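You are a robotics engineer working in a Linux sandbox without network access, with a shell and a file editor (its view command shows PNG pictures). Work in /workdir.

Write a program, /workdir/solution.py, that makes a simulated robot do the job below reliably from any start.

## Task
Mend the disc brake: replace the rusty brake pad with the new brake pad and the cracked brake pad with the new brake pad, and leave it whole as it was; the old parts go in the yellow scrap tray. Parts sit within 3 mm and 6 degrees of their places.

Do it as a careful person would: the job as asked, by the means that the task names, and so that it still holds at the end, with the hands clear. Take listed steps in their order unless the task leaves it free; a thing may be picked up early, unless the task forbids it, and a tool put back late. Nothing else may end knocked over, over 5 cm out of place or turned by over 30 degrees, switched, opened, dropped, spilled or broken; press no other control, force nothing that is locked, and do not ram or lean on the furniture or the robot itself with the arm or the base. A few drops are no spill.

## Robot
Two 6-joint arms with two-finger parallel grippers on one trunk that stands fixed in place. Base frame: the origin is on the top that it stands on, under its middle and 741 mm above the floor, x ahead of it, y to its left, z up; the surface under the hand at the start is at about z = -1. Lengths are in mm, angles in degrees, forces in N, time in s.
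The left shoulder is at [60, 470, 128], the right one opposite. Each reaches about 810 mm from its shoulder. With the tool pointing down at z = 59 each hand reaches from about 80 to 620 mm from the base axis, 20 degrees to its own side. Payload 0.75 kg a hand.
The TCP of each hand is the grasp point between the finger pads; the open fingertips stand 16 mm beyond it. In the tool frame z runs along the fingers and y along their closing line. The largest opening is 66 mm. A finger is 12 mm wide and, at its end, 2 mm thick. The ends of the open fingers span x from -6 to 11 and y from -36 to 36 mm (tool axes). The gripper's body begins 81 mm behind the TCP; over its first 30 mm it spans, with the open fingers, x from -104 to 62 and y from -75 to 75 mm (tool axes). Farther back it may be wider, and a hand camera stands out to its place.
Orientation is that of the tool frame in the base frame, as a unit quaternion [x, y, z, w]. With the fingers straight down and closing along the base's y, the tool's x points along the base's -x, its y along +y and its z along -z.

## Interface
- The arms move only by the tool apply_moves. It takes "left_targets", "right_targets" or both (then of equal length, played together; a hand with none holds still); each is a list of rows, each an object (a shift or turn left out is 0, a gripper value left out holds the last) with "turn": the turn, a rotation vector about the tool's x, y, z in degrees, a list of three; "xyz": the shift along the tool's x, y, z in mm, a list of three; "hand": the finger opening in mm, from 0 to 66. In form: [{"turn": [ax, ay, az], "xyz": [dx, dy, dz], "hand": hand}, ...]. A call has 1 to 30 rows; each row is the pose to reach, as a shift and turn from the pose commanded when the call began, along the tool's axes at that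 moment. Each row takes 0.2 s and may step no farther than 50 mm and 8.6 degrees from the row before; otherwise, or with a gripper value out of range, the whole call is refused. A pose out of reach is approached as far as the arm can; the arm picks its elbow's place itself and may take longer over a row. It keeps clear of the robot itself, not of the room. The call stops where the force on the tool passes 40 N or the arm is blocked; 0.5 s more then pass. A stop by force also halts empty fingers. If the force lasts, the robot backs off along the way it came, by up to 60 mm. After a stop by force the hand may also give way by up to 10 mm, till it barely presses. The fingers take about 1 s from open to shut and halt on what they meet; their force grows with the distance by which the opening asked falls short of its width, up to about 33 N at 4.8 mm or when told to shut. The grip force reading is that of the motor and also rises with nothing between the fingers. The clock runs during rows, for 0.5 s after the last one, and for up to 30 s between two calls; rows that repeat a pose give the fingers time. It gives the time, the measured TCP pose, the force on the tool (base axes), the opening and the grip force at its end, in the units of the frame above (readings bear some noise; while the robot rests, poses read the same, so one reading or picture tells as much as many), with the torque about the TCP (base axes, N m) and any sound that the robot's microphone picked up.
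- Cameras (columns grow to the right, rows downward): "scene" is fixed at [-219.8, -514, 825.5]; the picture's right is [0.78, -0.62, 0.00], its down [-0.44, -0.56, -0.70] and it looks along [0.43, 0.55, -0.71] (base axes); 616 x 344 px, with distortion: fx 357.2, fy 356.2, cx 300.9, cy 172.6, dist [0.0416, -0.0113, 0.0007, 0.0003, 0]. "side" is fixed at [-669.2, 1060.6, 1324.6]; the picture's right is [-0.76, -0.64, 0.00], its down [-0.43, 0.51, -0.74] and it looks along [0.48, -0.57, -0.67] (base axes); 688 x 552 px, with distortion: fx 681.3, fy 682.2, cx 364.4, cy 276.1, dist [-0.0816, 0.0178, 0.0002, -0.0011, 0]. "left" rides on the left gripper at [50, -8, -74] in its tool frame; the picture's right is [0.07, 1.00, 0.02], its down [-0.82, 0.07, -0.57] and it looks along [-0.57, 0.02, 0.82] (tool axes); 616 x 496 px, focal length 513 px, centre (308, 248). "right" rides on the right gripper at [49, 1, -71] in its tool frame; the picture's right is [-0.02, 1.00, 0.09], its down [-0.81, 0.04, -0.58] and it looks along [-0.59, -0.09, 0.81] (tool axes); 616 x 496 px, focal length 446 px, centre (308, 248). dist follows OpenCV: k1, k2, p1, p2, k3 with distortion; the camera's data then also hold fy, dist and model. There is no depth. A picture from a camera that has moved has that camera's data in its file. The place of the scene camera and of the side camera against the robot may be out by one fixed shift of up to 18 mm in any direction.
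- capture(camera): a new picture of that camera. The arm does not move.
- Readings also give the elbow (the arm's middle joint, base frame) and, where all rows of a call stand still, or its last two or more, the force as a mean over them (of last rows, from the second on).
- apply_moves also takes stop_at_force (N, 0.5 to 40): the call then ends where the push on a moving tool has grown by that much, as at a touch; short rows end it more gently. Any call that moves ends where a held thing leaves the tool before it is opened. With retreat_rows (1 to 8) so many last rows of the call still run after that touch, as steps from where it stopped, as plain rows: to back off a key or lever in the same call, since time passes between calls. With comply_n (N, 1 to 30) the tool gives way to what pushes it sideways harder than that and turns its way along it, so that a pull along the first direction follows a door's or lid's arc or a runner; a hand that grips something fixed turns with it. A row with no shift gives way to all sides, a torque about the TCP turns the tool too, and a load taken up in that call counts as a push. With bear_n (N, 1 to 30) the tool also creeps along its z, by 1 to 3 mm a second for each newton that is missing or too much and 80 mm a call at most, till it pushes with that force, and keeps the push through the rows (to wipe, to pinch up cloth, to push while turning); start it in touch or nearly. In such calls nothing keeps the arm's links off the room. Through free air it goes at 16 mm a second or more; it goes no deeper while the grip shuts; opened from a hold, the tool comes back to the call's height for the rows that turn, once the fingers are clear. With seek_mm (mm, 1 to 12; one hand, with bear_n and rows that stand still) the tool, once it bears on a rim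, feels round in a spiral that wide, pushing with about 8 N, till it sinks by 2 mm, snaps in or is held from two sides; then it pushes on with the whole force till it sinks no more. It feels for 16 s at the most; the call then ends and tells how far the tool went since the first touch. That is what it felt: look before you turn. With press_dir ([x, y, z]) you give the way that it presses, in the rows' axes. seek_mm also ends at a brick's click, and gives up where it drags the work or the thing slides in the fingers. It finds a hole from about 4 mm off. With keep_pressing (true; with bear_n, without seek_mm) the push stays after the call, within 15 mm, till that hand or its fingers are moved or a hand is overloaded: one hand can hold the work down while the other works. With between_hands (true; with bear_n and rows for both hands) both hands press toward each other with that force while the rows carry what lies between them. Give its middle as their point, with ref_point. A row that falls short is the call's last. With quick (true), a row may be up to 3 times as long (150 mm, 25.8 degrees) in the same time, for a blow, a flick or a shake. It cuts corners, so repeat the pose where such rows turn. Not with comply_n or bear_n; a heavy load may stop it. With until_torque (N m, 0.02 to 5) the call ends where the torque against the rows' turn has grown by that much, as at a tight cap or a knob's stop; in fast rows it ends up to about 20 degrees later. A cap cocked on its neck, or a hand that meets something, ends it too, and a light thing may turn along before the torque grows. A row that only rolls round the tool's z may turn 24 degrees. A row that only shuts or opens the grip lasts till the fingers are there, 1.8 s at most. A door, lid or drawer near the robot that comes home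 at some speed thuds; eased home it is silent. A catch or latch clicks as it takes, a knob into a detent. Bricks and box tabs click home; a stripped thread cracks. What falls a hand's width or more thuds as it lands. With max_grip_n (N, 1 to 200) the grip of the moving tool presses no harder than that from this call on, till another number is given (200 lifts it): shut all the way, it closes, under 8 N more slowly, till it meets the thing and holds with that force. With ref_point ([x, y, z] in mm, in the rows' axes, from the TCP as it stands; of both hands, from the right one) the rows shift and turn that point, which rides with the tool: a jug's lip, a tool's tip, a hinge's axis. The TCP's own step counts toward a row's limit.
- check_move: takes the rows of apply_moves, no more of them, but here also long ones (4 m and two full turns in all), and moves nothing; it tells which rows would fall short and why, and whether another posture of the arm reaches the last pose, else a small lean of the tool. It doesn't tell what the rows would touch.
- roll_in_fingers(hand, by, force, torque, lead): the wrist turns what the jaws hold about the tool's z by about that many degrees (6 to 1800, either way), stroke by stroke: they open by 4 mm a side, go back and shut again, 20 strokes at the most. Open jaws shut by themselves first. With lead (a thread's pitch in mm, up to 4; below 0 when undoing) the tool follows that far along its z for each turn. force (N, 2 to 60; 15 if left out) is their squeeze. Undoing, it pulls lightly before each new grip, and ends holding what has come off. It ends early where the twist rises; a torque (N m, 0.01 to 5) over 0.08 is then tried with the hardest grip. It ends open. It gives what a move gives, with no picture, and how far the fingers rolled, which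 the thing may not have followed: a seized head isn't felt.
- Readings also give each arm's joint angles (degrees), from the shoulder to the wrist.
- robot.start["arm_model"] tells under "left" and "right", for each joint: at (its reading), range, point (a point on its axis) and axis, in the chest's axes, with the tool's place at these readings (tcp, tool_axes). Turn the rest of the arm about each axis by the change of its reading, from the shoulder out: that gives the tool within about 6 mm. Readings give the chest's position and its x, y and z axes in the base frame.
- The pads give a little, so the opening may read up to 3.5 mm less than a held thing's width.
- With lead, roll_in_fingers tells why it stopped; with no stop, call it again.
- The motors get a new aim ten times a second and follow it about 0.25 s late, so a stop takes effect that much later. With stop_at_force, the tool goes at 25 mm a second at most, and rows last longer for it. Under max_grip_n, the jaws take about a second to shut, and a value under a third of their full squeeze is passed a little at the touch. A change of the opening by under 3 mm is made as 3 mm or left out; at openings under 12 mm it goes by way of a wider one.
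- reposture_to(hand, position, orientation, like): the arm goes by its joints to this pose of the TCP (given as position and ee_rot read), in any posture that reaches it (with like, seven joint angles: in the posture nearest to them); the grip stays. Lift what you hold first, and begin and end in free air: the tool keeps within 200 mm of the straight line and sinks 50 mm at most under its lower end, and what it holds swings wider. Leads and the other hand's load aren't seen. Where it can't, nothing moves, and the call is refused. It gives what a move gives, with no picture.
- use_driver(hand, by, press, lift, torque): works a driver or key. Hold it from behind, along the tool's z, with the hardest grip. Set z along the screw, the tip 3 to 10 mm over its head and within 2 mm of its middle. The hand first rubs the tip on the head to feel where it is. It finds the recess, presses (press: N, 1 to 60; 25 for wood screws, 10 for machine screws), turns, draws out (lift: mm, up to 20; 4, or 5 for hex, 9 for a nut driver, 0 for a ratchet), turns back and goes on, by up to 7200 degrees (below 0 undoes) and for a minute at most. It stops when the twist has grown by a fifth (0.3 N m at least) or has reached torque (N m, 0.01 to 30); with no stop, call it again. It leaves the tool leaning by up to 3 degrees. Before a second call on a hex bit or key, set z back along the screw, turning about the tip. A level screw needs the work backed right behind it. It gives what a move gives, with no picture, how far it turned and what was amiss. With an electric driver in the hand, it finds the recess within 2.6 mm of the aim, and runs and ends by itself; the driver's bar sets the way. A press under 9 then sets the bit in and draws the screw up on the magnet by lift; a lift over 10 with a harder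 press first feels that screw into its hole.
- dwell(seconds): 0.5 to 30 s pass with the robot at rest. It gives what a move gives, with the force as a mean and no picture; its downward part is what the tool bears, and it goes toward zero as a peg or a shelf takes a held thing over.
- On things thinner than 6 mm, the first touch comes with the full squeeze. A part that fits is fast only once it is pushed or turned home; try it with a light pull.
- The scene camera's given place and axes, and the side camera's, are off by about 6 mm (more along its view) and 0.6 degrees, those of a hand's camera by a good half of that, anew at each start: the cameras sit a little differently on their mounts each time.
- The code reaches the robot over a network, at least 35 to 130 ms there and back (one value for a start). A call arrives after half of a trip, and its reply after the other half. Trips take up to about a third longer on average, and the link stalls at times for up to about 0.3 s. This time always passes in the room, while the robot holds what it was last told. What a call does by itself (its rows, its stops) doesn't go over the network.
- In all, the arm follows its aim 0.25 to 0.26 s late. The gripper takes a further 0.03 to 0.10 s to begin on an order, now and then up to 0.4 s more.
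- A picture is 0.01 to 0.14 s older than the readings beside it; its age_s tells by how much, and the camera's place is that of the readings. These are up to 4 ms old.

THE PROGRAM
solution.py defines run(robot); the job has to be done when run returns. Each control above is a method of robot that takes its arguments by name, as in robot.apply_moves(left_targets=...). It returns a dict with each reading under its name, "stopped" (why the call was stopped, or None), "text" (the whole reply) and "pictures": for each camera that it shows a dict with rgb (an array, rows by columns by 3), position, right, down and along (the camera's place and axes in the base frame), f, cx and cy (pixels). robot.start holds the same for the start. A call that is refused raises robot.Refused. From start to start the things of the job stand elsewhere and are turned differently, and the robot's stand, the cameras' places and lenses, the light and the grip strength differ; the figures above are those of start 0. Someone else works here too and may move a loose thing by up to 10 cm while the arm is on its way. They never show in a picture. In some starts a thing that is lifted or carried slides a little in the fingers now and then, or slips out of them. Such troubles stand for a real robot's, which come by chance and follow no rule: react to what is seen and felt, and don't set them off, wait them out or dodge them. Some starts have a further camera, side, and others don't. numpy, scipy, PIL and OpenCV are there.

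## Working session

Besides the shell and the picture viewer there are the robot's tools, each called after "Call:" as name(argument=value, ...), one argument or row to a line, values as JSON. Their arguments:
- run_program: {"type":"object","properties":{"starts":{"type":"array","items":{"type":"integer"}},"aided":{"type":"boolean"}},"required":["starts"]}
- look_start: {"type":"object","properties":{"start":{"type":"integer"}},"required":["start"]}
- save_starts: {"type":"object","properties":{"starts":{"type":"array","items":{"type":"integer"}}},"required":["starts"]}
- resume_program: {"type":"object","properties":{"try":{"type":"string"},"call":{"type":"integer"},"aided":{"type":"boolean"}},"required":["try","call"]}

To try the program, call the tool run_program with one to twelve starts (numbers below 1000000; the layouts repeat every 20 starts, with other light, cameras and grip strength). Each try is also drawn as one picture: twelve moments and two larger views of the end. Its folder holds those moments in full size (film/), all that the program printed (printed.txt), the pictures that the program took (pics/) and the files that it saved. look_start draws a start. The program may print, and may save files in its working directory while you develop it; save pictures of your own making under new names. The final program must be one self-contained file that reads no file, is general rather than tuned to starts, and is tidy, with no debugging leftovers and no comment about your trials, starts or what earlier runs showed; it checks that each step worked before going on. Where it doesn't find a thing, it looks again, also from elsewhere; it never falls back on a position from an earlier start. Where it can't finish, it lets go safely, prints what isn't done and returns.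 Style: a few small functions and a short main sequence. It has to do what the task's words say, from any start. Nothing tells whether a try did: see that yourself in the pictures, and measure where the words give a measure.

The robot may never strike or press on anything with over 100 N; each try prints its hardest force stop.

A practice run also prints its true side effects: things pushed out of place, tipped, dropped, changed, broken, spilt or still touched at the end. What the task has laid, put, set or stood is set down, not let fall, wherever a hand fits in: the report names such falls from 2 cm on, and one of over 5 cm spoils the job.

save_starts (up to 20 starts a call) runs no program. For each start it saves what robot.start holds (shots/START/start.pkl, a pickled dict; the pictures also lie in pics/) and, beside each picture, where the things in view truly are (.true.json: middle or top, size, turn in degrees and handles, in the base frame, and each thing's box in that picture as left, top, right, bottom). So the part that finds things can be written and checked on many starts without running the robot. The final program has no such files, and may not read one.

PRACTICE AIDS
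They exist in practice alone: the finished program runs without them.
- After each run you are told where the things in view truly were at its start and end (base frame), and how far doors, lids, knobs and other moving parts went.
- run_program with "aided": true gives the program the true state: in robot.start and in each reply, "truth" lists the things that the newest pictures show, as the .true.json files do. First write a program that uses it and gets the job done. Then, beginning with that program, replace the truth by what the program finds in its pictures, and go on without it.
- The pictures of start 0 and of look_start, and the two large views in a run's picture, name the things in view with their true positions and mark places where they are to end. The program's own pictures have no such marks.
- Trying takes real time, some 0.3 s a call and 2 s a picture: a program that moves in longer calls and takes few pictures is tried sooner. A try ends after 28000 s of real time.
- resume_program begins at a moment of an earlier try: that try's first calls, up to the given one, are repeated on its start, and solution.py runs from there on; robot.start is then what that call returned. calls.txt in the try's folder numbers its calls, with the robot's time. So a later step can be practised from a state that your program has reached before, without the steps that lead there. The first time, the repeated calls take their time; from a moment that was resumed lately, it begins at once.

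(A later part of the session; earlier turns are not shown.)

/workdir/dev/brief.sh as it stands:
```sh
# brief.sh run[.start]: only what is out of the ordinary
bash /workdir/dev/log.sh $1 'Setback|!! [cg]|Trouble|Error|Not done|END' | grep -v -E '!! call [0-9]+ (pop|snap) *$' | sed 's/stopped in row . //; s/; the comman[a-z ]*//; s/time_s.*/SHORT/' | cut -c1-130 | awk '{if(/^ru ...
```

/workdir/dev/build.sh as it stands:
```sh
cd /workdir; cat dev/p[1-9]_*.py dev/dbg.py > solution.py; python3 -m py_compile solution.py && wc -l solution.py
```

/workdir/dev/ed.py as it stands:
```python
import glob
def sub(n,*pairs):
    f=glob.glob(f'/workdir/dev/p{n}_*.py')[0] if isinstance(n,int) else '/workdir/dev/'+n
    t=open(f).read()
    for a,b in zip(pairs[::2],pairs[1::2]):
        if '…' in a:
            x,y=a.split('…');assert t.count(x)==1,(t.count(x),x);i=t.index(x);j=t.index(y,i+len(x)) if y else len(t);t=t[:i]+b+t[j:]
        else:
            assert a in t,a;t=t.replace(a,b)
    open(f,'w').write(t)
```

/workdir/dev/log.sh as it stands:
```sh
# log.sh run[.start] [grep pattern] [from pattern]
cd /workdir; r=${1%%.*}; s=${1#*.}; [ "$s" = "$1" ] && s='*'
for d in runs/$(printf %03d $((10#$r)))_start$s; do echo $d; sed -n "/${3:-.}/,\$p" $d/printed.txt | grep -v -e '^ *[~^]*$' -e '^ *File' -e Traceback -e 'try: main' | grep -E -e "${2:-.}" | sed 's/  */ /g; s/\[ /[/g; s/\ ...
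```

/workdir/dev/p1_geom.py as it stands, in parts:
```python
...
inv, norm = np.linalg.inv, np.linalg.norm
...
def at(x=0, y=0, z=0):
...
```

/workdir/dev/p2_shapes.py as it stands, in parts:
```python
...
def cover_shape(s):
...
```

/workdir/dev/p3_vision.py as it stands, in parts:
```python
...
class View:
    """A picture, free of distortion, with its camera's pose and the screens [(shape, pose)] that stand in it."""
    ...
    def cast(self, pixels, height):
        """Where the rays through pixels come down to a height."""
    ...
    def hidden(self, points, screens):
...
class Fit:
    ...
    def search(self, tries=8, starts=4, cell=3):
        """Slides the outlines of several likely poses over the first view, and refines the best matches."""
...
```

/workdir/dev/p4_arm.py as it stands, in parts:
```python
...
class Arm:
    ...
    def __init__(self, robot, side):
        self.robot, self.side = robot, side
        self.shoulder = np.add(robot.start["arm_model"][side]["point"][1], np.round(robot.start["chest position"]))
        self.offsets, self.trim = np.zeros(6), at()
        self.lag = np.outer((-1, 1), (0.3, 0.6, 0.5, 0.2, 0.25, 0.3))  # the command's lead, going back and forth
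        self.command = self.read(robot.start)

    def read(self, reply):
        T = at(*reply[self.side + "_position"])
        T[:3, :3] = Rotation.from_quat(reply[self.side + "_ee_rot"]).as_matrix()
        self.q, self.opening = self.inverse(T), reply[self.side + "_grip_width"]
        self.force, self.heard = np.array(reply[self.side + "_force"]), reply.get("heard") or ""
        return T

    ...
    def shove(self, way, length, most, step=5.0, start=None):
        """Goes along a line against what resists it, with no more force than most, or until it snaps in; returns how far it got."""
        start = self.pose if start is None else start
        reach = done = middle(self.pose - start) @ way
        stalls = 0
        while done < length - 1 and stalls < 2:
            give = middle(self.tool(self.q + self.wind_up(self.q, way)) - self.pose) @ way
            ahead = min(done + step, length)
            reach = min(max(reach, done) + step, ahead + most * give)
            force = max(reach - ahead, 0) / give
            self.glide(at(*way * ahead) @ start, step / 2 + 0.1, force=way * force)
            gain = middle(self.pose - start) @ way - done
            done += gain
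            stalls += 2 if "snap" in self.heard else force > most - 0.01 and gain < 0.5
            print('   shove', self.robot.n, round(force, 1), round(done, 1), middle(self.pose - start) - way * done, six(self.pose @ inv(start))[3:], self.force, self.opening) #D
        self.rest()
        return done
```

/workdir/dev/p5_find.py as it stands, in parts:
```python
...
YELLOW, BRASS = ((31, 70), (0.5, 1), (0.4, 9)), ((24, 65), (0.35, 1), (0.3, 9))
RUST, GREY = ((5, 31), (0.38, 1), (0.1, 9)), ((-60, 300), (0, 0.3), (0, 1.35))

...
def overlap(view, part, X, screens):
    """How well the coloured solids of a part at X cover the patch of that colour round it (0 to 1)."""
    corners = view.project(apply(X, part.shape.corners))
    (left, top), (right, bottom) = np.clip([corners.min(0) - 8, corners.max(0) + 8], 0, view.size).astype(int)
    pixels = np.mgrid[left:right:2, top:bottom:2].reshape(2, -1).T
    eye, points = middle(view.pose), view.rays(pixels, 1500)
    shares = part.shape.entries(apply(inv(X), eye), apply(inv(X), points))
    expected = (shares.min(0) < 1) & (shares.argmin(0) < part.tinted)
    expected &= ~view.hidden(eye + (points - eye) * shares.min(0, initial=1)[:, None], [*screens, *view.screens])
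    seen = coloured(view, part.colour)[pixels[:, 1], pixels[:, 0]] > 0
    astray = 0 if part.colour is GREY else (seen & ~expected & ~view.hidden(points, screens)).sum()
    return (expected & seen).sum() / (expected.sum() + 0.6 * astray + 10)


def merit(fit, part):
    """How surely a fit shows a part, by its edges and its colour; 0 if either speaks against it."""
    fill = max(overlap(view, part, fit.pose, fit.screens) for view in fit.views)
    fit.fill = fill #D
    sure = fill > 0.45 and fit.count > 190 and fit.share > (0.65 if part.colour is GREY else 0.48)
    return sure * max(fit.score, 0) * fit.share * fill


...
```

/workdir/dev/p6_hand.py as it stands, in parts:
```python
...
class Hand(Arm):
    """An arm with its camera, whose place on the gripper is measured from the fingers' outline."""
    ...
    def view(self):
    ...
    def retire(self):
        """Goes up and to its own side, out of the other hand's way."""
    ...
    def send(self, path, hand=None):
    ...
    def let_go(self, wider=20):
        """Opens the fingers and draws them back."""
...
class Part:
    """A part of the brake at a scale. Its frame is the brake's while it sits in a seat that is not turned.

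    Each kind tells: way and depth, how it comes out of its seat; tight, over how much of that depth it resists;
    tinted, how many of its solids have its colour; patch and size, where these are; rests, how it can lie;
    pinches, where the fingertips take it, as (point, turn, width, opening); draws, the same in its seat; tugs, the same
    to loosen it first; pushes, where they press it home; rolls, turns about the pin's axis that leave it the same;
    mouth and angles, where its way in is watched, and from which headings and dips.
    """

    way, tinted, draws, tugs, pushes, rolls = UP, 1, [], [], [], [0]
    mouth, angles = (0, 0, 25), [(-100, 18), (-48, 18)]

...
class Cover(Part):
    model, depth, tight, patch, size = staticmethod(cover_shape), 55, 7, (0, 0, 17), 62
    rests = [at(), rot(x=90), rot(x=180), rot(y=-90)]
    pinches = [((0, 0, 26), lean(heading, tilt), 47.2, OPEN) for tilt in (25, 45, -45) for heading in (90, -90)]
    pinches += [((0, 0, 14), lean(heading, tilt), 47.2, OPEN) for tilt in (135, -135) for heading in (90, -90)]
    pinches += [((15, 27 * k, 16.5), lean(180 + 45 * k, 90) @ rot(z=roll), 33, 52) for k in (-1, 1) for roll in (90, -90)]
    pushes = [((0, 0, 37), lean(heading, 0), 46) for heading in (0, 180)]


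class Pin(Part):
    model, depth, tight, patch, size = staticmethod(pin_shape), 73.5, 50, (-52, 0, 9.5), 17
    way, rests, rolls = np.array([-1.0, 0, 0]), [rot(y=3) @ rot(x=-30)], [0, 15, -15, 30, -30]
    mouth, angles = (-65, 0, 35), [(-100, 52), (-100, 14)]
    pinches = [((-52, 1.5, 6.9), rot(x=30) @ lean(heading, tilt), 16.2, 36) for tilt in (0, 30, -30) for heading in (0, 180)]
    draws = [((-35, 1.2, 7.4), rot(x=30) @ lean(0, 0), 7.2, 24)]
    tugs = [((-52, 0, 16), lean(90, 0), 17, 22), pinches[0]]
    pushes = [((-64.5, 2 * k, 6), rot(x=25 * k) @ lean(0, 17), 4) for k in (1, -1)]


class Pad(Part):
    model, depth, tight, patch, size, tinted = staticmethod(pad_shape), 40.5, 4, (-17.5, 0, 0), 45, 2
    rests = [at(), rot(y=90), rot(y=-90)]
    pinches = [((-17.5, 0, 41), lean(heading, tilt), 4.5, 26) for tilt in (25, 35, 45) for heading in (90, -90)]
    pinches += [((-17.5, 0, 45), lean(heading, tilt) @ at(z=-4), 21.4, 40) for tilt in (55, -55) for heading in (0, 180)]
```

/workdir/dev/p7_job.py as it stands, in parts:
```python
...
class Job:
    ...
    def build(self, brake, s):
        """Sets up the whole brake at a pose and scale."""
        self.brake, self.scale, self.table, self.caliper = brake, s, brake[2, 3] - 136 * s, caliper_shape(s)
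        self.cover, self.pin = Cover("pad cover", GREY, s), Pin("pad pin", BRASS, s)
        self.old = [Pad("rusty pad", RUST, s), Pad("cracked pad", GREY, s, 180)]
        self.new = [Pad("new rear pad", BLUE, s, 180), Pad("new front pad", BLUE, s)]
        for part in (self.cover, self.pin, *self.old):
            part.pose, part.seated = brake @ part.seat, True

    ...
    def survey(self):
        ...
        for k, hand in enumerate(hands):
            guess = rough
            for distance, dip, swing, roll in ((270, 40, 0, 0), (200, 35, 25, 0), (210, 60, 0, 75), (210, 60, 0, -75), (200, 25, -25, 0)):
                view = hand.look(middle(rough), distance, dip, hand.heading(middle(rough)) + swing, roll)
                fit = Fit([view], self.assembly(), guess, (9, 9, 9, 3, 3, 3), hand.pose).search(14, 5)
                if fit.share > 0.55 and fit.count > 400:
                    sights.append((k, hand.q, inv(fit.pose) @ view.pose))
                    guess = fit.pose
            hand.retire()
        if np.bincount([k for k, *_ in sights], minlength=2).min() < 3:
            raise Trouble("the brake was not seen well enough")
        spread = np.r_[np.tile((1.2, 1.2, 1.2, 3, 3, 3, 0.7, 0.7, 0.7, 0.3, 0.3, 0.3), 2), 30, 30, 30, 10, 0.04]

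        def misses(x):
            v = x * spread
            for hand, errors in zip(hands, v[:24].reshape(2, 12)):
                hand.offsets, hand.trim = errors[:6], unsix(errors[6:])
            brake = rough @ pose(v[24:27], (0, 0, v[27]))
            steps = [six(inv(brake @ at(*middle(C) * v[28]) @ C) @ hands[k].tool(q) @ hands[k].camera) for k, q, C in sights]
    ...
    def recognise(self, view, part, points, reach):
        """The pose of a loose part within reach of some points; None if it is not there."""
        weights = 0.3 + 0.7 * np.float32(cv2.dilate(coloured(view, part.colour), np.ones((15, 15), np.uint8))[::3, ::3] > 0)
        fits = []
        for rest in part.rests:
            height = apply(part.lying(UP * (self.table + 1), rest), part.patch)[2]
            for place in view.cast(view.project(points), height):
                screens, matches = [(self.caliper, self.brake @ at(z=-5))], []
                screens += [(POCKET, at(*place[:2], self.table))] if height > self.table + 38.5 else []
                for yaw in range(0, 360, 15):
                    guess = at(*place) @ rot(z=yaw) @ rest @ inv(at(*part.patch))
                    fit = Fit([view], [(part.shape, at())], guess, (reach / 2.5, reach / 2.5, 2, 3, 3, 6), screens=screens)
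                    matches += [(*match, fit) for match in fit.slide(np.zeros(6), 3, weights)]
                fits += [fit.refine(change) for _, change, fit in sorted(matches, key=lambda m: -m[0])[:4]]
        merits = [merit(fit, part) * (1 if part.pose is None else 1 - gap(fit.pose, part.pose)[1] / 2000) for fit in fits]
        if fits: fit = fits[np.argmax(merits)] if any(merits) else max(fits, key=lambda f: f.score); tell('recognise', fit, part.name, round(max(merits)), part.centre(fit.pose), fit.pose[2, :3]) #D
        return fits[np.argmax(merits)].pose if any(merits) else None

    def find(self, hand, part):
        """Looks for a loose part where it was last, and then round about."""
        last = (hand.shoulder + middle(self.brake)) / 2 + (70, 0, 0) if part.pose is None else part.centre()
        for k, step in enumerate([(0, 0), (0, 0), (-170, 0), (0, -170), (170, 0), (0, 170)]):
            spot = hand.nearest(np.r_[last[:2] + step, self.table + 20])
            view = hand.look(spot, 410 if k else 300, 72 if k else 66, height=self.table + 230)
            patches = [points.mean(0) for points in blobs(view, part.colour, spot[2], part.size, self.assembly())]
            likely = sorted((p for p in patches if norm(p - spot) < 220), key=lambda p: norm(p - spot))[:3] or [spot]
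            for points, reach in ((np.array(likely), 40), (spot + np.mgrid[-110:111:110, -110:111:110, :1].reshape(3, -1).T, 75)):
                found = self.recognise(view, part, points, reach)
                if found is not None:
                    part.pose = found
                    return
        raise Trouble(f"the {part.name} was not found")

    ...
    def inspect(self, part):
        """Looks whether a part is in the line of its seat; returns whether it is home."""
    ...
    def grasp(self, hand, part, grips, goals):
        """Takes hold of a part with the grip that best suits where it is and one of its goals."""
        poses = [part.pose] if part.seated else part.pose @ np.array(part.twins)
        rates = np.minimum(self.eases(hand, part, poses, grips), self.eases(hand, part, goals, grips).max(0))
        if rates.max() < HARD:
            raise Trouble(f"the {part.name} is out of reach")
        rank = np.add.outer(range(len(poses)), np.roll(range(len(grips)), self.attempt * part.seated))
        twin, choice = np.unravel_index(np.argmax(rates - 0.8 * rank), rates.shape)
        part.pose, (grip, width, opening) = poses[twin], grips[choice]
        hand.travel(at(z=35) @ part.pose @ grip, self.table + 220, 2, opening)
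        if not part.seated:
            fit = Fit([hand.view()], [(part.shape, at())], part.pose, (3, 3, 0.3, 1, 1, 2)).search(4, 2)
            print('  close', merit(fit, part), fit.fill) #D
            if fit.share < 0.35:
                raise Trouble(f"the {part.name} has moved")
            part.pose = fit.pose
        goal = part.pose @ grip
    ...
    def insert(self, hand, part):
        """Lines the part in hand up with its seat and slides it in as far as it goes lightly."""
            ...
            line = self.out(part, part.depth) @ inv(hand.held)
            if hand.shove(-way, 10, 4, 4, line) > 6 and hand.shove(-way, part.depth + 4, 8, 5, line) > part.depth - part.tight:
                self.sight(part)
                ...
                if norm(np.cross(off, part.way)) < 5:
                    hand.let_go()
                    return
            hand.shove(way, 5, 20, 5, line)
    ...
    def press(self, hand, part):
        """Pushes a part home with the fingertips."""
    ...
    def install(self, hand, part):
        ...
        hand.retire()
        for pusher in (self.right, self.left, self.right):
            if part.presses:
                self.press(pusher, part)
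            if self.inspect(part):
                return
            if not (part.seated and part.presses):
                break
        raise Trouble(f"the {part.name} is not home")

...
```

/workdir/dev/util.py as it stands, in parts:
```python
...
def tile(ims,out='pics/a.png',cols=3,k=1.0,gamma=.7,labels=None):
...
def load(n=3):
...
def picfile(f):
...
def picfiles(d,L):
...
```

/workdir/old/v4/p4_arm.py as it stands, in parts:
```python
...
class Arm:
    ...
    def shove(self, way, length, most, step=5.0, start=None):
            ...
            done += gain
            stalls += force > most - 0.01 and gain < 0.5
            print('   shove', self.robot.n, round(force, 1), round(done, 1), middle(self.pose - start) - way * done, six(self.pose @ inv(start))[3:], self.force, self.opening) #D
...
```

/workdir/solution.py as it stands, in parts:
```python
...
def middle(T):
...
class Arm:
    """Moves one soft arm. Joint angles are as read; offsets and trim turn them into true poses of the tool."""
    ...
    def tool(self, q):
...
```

View /workdir/pics/a.png

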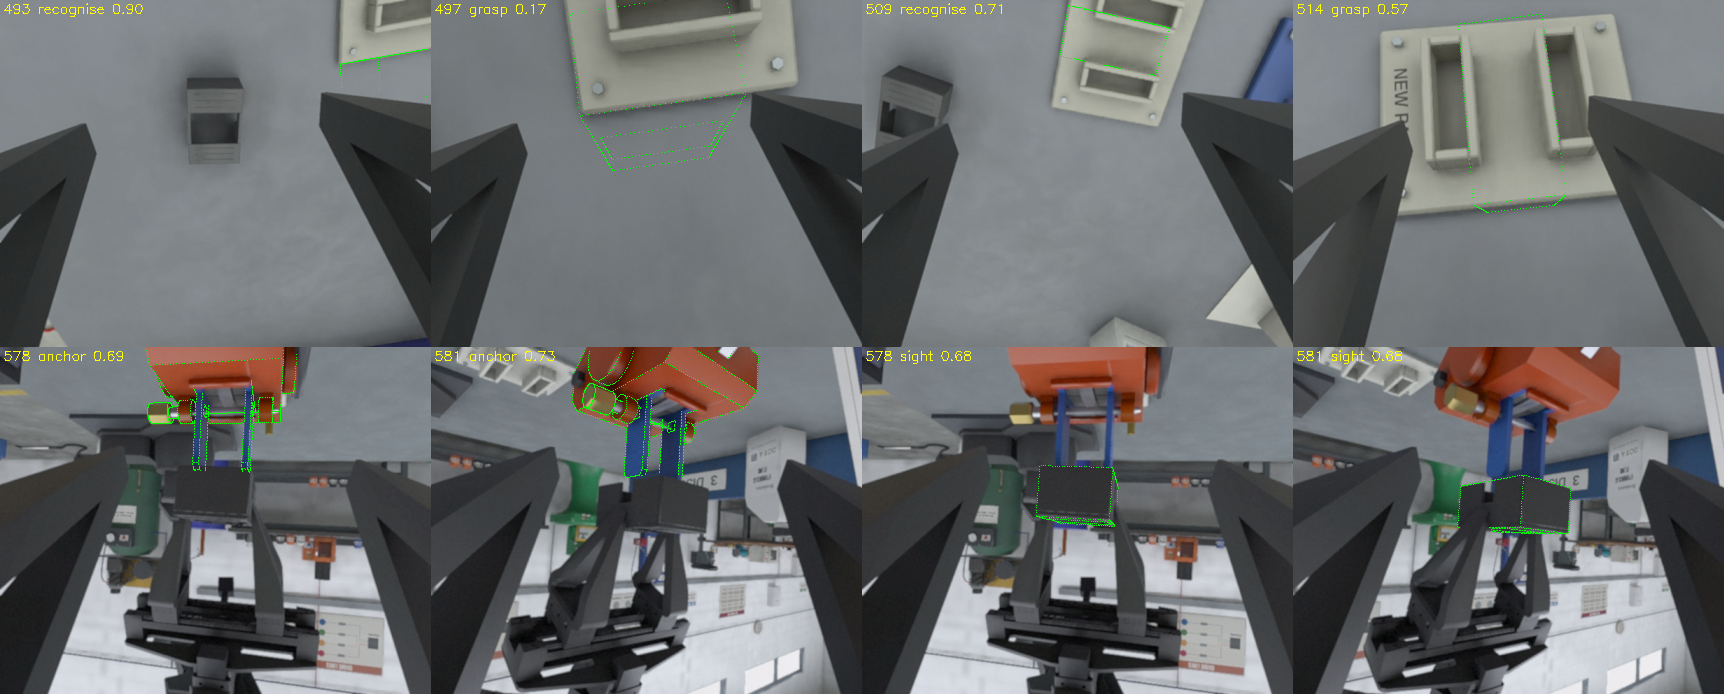

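```bash
cd /workdir; cat > dev/t9.py <<'E'
import sys,time;sys.path.insert(0,'dev')
from util import *
globals().update(load(7))
def hsv_of(view):
    rgb = cv2.GaussianBlur(view.rgb.astype(np.float32), (0, 0), 1.0) + 1
    top=rgb[:170];grey = top[top.min(2) > 0.7 * top.max(2)]
    hsv = cv2.cvtColor(rgb / np.median(grey, axis=0), cv2.COLOR_RGB2HSV);hsv[..., 0] = (hsv[..., 0] + 60) % 360 - 60
    return hsv
fmt=lambda a:'S%.2f..%.2f V%.2f %.2f %.2f'%(*np.percentile(a[:,1],(10,90)),*np.percentile(a[:,2],(10,50,85)))
import re
ims=[];lab=[]
for d in sorted(glob.glob('runs/0[12]*')):
    t=open(d+'/printed.txt').read();m=re.search(r'(\d+) recognise .*share (\S+) (\d+) .*pad cover ([1-9]\d\d)',t)
    if not m: continue
    L,F=pickle.load(open(d+'/log.pkl','rb'));P=picfiles(d,L);f=[f for f in F if f['n']==int(m[1])][-1]
    v=View(picfile(P[f['n']]));v.pose=f['cam'];h=hsv_of(v)
    px=np.mgrid[0:616:3,0:400:3].reshape(2,-1).T;sel=v.hidden(v.cast(px,-100),[(cover_shape(1),f['X'])])
    print(d[5:],m[2],m[3],m[4],fmt(h[px[sel,1],px[sel,0]]),'close',*re.findall(r'grasp \[.*share (\S+)',t))
    ims.append(v.rgb[:260,200:]);lab.append(d[5:])
tile(ims,cols=5,k=.75,labels=lab,gamma=1)
E
python3 dev/t9.py
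```

```text
017_start4 0.98 390 241 S0.02..0.05 V0.25 0.65 0.79 close 0.88 0.91 0.66 0.06 0.96
018_start5 0.99 323 224 S0.01..0.05 V0.26 0.61 0.70 close 0.91 0.95 0.59 0.96
018_start8 0.97 398 248 S0.01..0.05 V0.24 0.48 0.57 close 0.90 0.89 0.57 0.93
019_start13 0.95 390 243 S0.02..0.05 V0.30 0.60 0.69 close 0.87 0.78 0.61 0.93
019_start17 0.93 326 174 S0.03..0.09 V0.27 0.53 0.61 close 0.79 0.75 0.43 0.94
019_start9 0.96 328 192 S0.01..0.05 V0.24 0.54 0.62 close 0.88 0.82 0.66 0.98
021_start0 0.88 388 183 S0.02..0.06 V0.26 0.57 0.66 close 0.93 0.85 0.57 0.94
021_start10 0.97 393 259 S0.01..0.06 V0.28 0.58 0.67 close 0.95 0.89 0.58 0.70 0.93
021_start11 0.99 323 215 S0.02..0.05 V0.29 0.67 0.77 close 0.79 0.79 0.59 0.91
021_start14 0.96 380 210 S0.02..0.07 V0.28 0.66 0.77 close 0.84 0.82 0.59 0.94
021_start15 0.74 385 134 S0.00..0.01 V0.82 1.02 1.05 close 0.96 0.77 0.59 0.17 0.57 0.22 0.48 0.31 0.23
021_start6 0.98 383 240 S0.01..0.06 V0.26 0.57 0.65 close 0.79 0.75 0.70 0.92
```

View /workdir/pics/a.png

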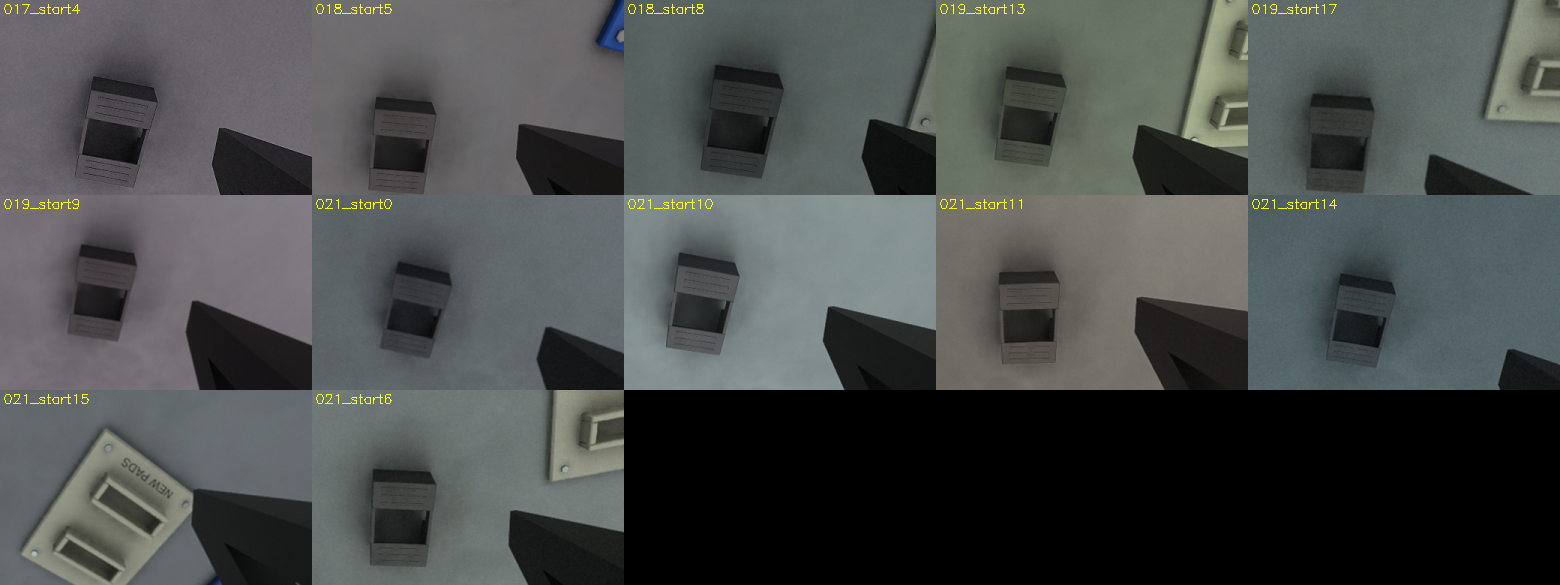

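```bash
cd /workdir; for p in 'rusty pad' 'cracked pad' 'new [a-z]* pad' 'pad pin'; do echo "$p: $(cat runs/01[89]*/printed.txt runs/021*/printed.txt | grep -E "recognise.* $p [1-9]" | sed -E 's/.*share (\S+) (\S+) fill (\S+) [a-z ]+ ([0-9]+) .*/\1:\3:\4/' | sort | head -9 | tr '\n' ' ')"; done
cd dev; cat > /tmp/e.py <<'E'
from ed import sub
sub(4,'''        stalls = 0
        while done < length - 1 and stalls < 2:''','''        stalls = self.snapped = 0
        while done < length - 1 and stalls < 2 and not self.snapped:''',
'''            stalls += 2 if "snap" in self.heard else force > most - 0.01 and gain < 0.5''','''            stalls += force > most - 0.01 and gain < 0.5''',
'''        self.force, self.heard = np.array(reply[self.side + "_force"]), reply.get("heard") or ""''',
'''        self.force, self.snapped = np.array(reply[self.side + "_force"]), self.snapped or "snap" in str(reply.get("heard"))''',
'stalls = self.snapped = 0','stalls, self.snapped = 0, False',
'self.offsets, self.trim = np.zeros(6), at()','self.offsets, self.trim, self.snapped = np.zeros(6), at(), False')
sub(5,'''RUST, GREY = ((5, 31), (0.38, 1), (0.1, 9)), ((-60, 300), (0, 0.3), (0, 1.35))''','''RUST = (5, 31), (0.38, 1), (0.1, 9)
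GREY, DARK = ((-60, 300), (0, 0.3), (0, 1.35)), ((-60, 300), (0, 0.3), (0, 0.83))''',
'if part.colour is GREY else (seen','if part.colour in (GREY, DARK) else (seen',
'def merit(fit, part):','def merit(fit, part, share=0.48):','fit.share > (0.65 if part.colour is GREY else 0.48)','fit.share > share')
sub(6,'tinted, how many of its solids have its colour;','crisp, the least share of its edges that show; tinted, how many of its solids have its colour;\n   ',
'''patch, size = staticmethod(cover_shape), 55, 7, (0, 0, 17), 62''','''patch, size, crisp = staticmethod(cover_shape), 55, 7, (0, 0, 17), 62, 0.75''',
'''patch, size = staticmethod(pin_shape), 73.5, 50, (-52, 0, 9.5), 17''','''patch, size, crisp = staticmethod(pin_shape), 73.5, 50, (-52, 0, 9.5), 17, 0.52''',
'''patch, size, tinted = staticmethod(pad_shape), 40.5, 4, (-17.5, 0, 0), 45, 2''','''patch, size, crisp, tinted = staticmethod(pad_shape), 40.5, 4, (-17.5, 0, 0), 45, 0.6, 2''')
sub(7,'Cover("pad cover", GREY','Cover("pad cover", DARK','merits = [merit(fit, part) *','merits = [merit(fit, part, part.crisp) *',
'key=lambda p: norm(p - spot))[:3] or [spot]','key=lambda p: norm(p - spot))[:3] + [spot]',
'if fit.share < 0.35:','if fit.share < part.crisp - 0.18:',
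'''            if hand.shove(-way, 10, 4, 4, line) > 6 and hand.shove''','''            aside = [k * axis for axis in self.brake[:3, :3].T[part.way == 0] for k in (3, -3)]
            entered = any(hand.shove(-way, 10, 3, 4, at(*shift) @ line) > 6 for shift in [(0, 0, 0), *aside])
            if entered and hand.shove''',
'''        for pusher in (self.right, self.left, self.right):
            if part.presses:
                self.press(pusher, part)
            if self.inspect(part):
                return
            if not (part.seated and part.presses):
                break
''','''        part.seated = True
        if (hand.snapped or not part.presses) and self.inspect(part):
            return
        for pusher in (self.right, self.left, self.right):
            if part.seated and part.presses:
                self.press(pusher, part)
                if self.inspect(part):
                    return
''','''        hand.retire()
        part.seated = True
''','''        hand.retire()
''','''                    hand.let_go()
                    return''','''                    part.seated = True
                    return hand.let_go()''')
E
PYTHONPATH=. python3 /tmp/e.py; cd ..; bash dev/build.sh
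```

```text
rusty pad: 0.63:0.90:102 0.72:0.95:148 0.73:0.77:182 0.74:0.67:133 0.74:0.95:172 0.77:0.76:188 0.78:0.67:161 0.81:0.71:194 0.81:0.96:185 
cracked pad: 0.68:0.94:122 0.70:0.95:153 0.71:0.94:167 0.74:0.70:140 0.74:0.85:186 0.75:0.93:169 0.80:0.95:188 0.81:0.70:167 0.82:0.77:176 
new [a-z]* pad: 0.71:0.79:74 0.72:0.86:97 0.72:0.95:108 0.75:0.89:112 0.78:0.81:113 0.80:0.97:169 0.81:0.87:131 0.81:0.96:156 0.83:0.77:72 
pad pin: 0.66:0.83:86 0.70:0.84:82 0.70:0.86:95 0.71:0.87:108 0.71:0.87:111 0.73:0.86:117 0.74:0.88:124 0.75:0.87:93 0.76:0.86:133 
1162 solution.py
```

```bash
cd /workdir/dev; sed -i 's/45, 0.6, 2/45, 0.55, 2/' p6_hand.py; cat > inject.py <<'E'
# test aid: lets parts go during a carry, to exercise the recovery
PLAN = None
_send = Hand.send
def _inject(self, path, hand=None):
    global PLAN, RNG
    if PLAN is None:
        RNG = np.random.default_rng(int(self.robot.start['pictures']['left']['rgb'].sum()) + SALT)
        PLAN = {n: RNG.uniform(*r) for n, r in DROPS.items() if RNG.random() < CHANCE}
    if self.load and self.load.name in PLAN:
        pts = np.array([middle(self.pose)] + [middle(self.tool(q - self.lag.mean(0))) for q in path]); d = np.cumsum(norm(np.diff(pts, axis=0), axis=1))
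        if len(path) > 2 and not self.load.seated:
            if d[-1] > PLAN[self.load.name]:
                cut = int(np.searchsorted(d, PLAN.pop(self.load.name))) + 1
                Arm.send(self, path[:cut]); path = [path[cut - 1]]
                Arm.send(self, path * 4, min(self.opening + 16, 66)); Arm.send(self, path * 5, 0)
                print('  !! call', self.robot.n, 'INJECTED', self.load.name, middle(self.pose).round())
            else: PLAN[self.load.name] -= d[-1]
    return _send(self, path, hand)
Hand.send = _inject
E
cd ..; bash dev/build.sh; cat dev/inject.py >> solution.py; echo "SALT, CHANCE, DROPS = 0, 1, {'pad cover': (60, 500), 'rusty pad': (40, 400)}" >> solution.py
```

```text
1162 solution.py
```

Call:
run_program(
  starts=[12,16,1,2,3],
  aided=true,
)

```text
start 12: the program ran to its end; ended at 465 s after 339 calls; force stops 0; side effects: brake scrap is still touched; brake old0 was dropped, not set down; picture: runs/022_start12/film.png
truly, at the start (base frame, mm): new brake pad middle [148.0, -272.0, 49.0], turned -103.0 degrees; new brake pad middle [205.0, -285.0, 49.0], turned -103.0 degrees; pad pin middle [245.0, -27.0, 140.0], turned -103.0 degrees; pad cover middle [256.0, -30.0, 147.0], turned -103.0 degrees; rusty brake pad middle [244.0, -27.0, 138.0], turned -103.0 degrees; cracked brake pad middle [268.0, -33.0, 138.0], turned 77.0 degrees; yellow scrap tray top [314.0, 250.0, -3.0], turned -96.0 degrees; scrap tray middle [314.0, 250.0, 10.0], turned -96.0 degrees; hydraulic fluid bottle middle [635.0, -224.0, 109.0], turned -96.0 degrees
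truly, at the end (base frame, mm): new brake pad middle [148.0, -272.0, 49.0], turned -103.0 degrees; new brake pad middle [205.0, -285.0, 49.0], turned -103.0 degrees; pad pin middle [371.0, -516.0, -1.0], turned -89.0 degrees; pad cover middle [400.0, -400.0, 10.0], turned -164.0 degrees; rusty brake pad middle [322.0, 259.0, 4.0], turned 174.0 degrees; cracked brake pad middle [268.0, -33.0, 138.0], turned 77.0 degrees; yellow scrap tray top [315.0, 258.0, -3.0], turned -96.0 degrees; scrap tray middle [315.0, 258.0, 10.0], turned -96.0 degrees; leaflet middle [529.0, 128.0, 119.0], turned -92.0 degrees

start 16: the program ran to its end; ended at 544 s after 290 calls; force stops 0; side effects: brake old0 was dropped, not set down; picture: runs/022_start16/film.png
truly, at the start (base frame, mm): new brake pad middle [173.0, -246.0, 53.0], turned -101.0 degrees; new brake pad middle [209.0, -256.0, 53.0], turned -101.0 degrees; pad pin middle [261.0, 1.0, 142.0], turned -101.0 degrees; pad cover middle [272.0, -1.0, 149.0], turned -101.0 degrees; rusty brake pad middle [260.0, 1.0, 139.0], turned -101.0 degrees; cracked brake pad middle [284.0, -3.0, 139.0], turned 79.0 degrees; yellow scrap tray top [319.0, 286.0, 2.0], turned -104.0 degrees; scrap tray middle [319.0, 286.0, 16.0], turned -104.0 degrees; leaflet middle [543.0, 201.0, 129.0], turned -108.0 degrees; hydraulic fluid bottle middle [618.0, -181.0, 105.0], turned -111.0 degrees
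truly, at the end (base frame, mm):

start 1: the program ran to its end; ended at 359 s after 254 calls; force stops 4, the hardest at 46 N; side effects: none; picture: runs/022_start1/film.png
truly, at the start (base frame, mm): new brake pad middle [237.0, -290.0, 46.0], turned -80.0 degrees; new brake pad middle [268.0, -265.0, 46.0], turned -85.0 degrees; pad pin middle [227.0, -28.0, 133.0], turned -80.0 degrees; pad cover middle [237.0, -26.0, 140.0], turned -80.0 degrees; rusty brake pad middle [225.0, -28.0, 131.0], turned -80.0 degrees; cracked brake pad middle [249.0, -24.0, 131.0], turned 100.0 degrees; yellow scrap tray top [187.0, 246.0, -3.0], turned -79.0 degrees; brake cleaner can middle [475.0, 614.0, 99.0], turned -56.0 degrees; leaflet middle [437.0, 257.0, 135.0], turned -76.0 degrees; scrap tray middle [187.0, 246.0, 11.0], turned -79.0 degrees; hydraulic fluid bottle middle [637.0, -55.0, 98.0], turned -91.0 degrees
truly, at the end (base frame, mm): new brake pad middle [237.0, -290.0, 46.0], turned -80.0 degrees; new brake pad middle [268.0, -265.0, 46.0], turned -85.0 degrees; pad pin middle [368.0, -456.0, -2.0], turned -89.0 degrees; pad cover middle [398.0, -322.0, 15.0], turned -105.0 degrees; rusty brake pad middle [224.0, 248.0, 4.0], turned 13.0 degrees; cracked brake pad middle [249.0, -24.0, 131.0], turned 100.0 degrees; yellow scrap tray top [187.0, 243.0, -3.0], turned -78.0 degrees; scrap tray middle [187.0, 243.0, 11.0], turned -78.0 degrees; leaflet middle [446.0, 259.0, 135.0], turned -75.0 degrees

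start 2: the program ran to its end; ended at 400 s after 255 calls; force stops 1, the hardest at 49 N; side effects: brake scrap is still touched; picture: runs/022_start2/film.png
truly, at the start (base frame, mm): new brake pad middle [118.0, -339.0, 47.0], turned -105.0 degrees; new brake pad middle [172.0, -353.0, 47.0], turned -105.0 degrees; pad pin middle [221.0, -97.0, 135.0], turned -105.0 degrees; pad cover middle [231.0, -100.0, 142.0], turned -105.0 degrees; rusty brake pad middle [220.0, -97.0, 133.0], turned -105.0 degrees; cracked brake pad middle [243.0, -103.0, 133.0], turned 75.0 degrees; yellow scrap tray top [270.0, 185.0, -2.0], turned -110.0 degrees; hydraulic fluid bottle middle [628.0, -245.0, 94.0], turned -39.0 degrees; scrap tray middle [270.0, 185.0, 10.0], turned -110.0 degrees; leaflet middle [600.0, 133.0, 133.0], turned -103.0 degrees
truly, at the end (base frame, mm): new brake pad middle [118.0, -339.0, 47.0], turned -105.0 degrees; new brake pad middle [172.0, -353.0, 47.0], turned -105.0 degrees; pad pin middle [420.0, -406.0, -1.0], turned -90.0 degrees; pad cover middle [320.0, -231.0, 10.0], turned 133.0 degrees; rusty brake pad middle [253.0, 241.0, 21.0], turned -115.0 degrees; cracked brake pad middle [243.0, -103.0, 133.0], turned 75.0 degrees; yellow scrap tray top [274.0, 179.0, -2.0], turned -114.0 degrees; scrap tray middle [274.0, 179.0, 10.0], turned -114.0 degrees; leaflet middle [600.0, 133.0, 133.0], turned -103.0 degrees

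start 3: the program ran to its end; ended at 444 s after 267 calls; force stops 0; side effects: brake old0 is still touched; brake old0 was dropped, not set down; picture: runs/022_start3/film.png
truly, at the start (base frame, mm): new brake pad middle [281.0, -236.0, 46.0], turned -86.0 degrees; new brake pad middle [339.0, -232.0, 46.0], turned -86.0 degrees; pad pin middle [302.0, 26.0, 138.0], turned -86.0 degrees; pad cover middle [313.0, 27.0, 145.0], turned -86.0 degrees; rusty brake pad middle [300.0, 26.0, 135.0], turned -86.0 degrees; cracked brake pad middle [325.0, 28.0, 135.0], turned 94.0 degrees; yellow scrap tray top [292.0, 294.0, -5.0], turned -94.0 degrees; scrap tray middle [292.0, 294.0, 9.0], turned -94.0 degrees
truly, at the end (base frame, mm): new brake pad middle [281.0, -236.0, 46.0], turned -86.0 degrees; new brake pad middle [339.0, -232.0, 46.0], turned -86.0 degrees; pad pin middle [403.0, -408.0, -4.0], turned -89.0 degrees; pad cover middle [772.0, -407.0, 7.0], turned 104.0 degrees; rusty brake pad middle [274.0, 211.0, 21.0], turned -179.0 degrees; cracked brake pad middle [325.0, 28.0, 135.0], turned 94.0 degrees; yellow scrap tray top [299.0, 326.0, -5.0], turned -89.0 degrees; scrap tray middle [299.0, 326.0, 9.0], turned -89.0 degrees; leaflet middle [545.0, 385.0, 115.0], turned -78.0 degrees
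```

```bash
cd /workdir; bash dev/brief.sh 22
```

```text
022_start1:  !! call 58 thud |  !! call 59 INJECTED pad cover [395 -325 250.]| Setback: the pad cover left the fingers.|  !! call 178 thud, thud |  !! call 179 INJECTED rusty pad [221 2 319.]| Setback: the rusty pad left the fingers.|  !! call 220 (left hand): the held thing left the tool| Setback: the rusty pad left the fingers.|  !! call 240 (left hand): the force on the tool passed its limit at 43 N (the readings | Setback: the left arm was stopped.|  !! call 248 (left hand): the force on the tool passed its limit at 46 N (the readings | Setback: the left arm was stopped.|  !! call 251 (left hand): the force on the tool passed its limit at 40 N (the readings | 
022_start12:  !! call 59 thud |  !! call 60 INJECTED pad cover [392 -401 237.]| Setback: the pad cover left the fingers.|  !! call 100 (right hand): the arm was blocked|  !! call 177 thud |  !! call 178 INJECTED rusty pad [241 86 326.]| Setback: the rusty pad left the fingers.| Setback: the rusty pad was missed.|  !! go left [1.4 -1.5 1.7] 0.5526257983538613| Setback: the rusty pad was missed.|  !! go left [2.3 -1.5 1.9] 0.47947624191277| Setback: the rusty pad was missed.| Setback: the rusty pad was missed.| 
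022_start16:  !! call 64 thud |  !! call 65 INJECTED pad cover [319 -130 262.]| Setback: the pad cover left the fingers.|  !! call 184 INJECTED rusty pad [266 72 323.]| Setback: the rusty pad left the fingers.| Setback: the rusty pad was not found.| Setback: the rusty pad was not found.| Setback: the rusty pad was not found.| Setback: the rusty pad was not found.| Setback: the rusty pad was not found.|  raise Trouble(f"gave up on the {part.name}")| <run_path>.Trouble: gave up on the rusty pad| END calls 290 time 543.6 cpu 177| 
022_start2:  !! call 60 thud |  !! call 61 INJECTED pad cover [322 -244 254.]| Setback: the pad cover left the fingers.|  !! call 177 thud |  !! call 178 INJECTED rusty pad [221 127 323.]| Setback: the rusty pad left the fingers.| Setback: the left arm was stopped.| Setback: the rusty pad has moved.| Setback: the rusty pad has moved.| Setback: the rusty pad has moved.|  !! call 255 (left hand): the force on the tool passed its limit at 49 N (the readings | Setback: the left arm was stopped.|  raise Trouble(f"gave up on the {part.name}")| 
022_start3:  !! call 60 thud, thud |  !! call 61 INJECTED pad cover [346 -80 264.]| Setback: the pad cover left the fingers.|  !! call 167 thud |  !! call 168 INJECTED rusty pad [296 166 318.]| Setback: the rusty pad left the fingers.| Setback: the rusty pad has moved.| Setback: the rusty pad has moved.| Setback: the rusty pad has moved.| Setback: the rusty pad has moved.| Setback: the rusty pad was missed.|  raise Trouble(f"gave up on the {part.name}")| <run_path>.Trouble: gave up on the rusty pad| 
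```

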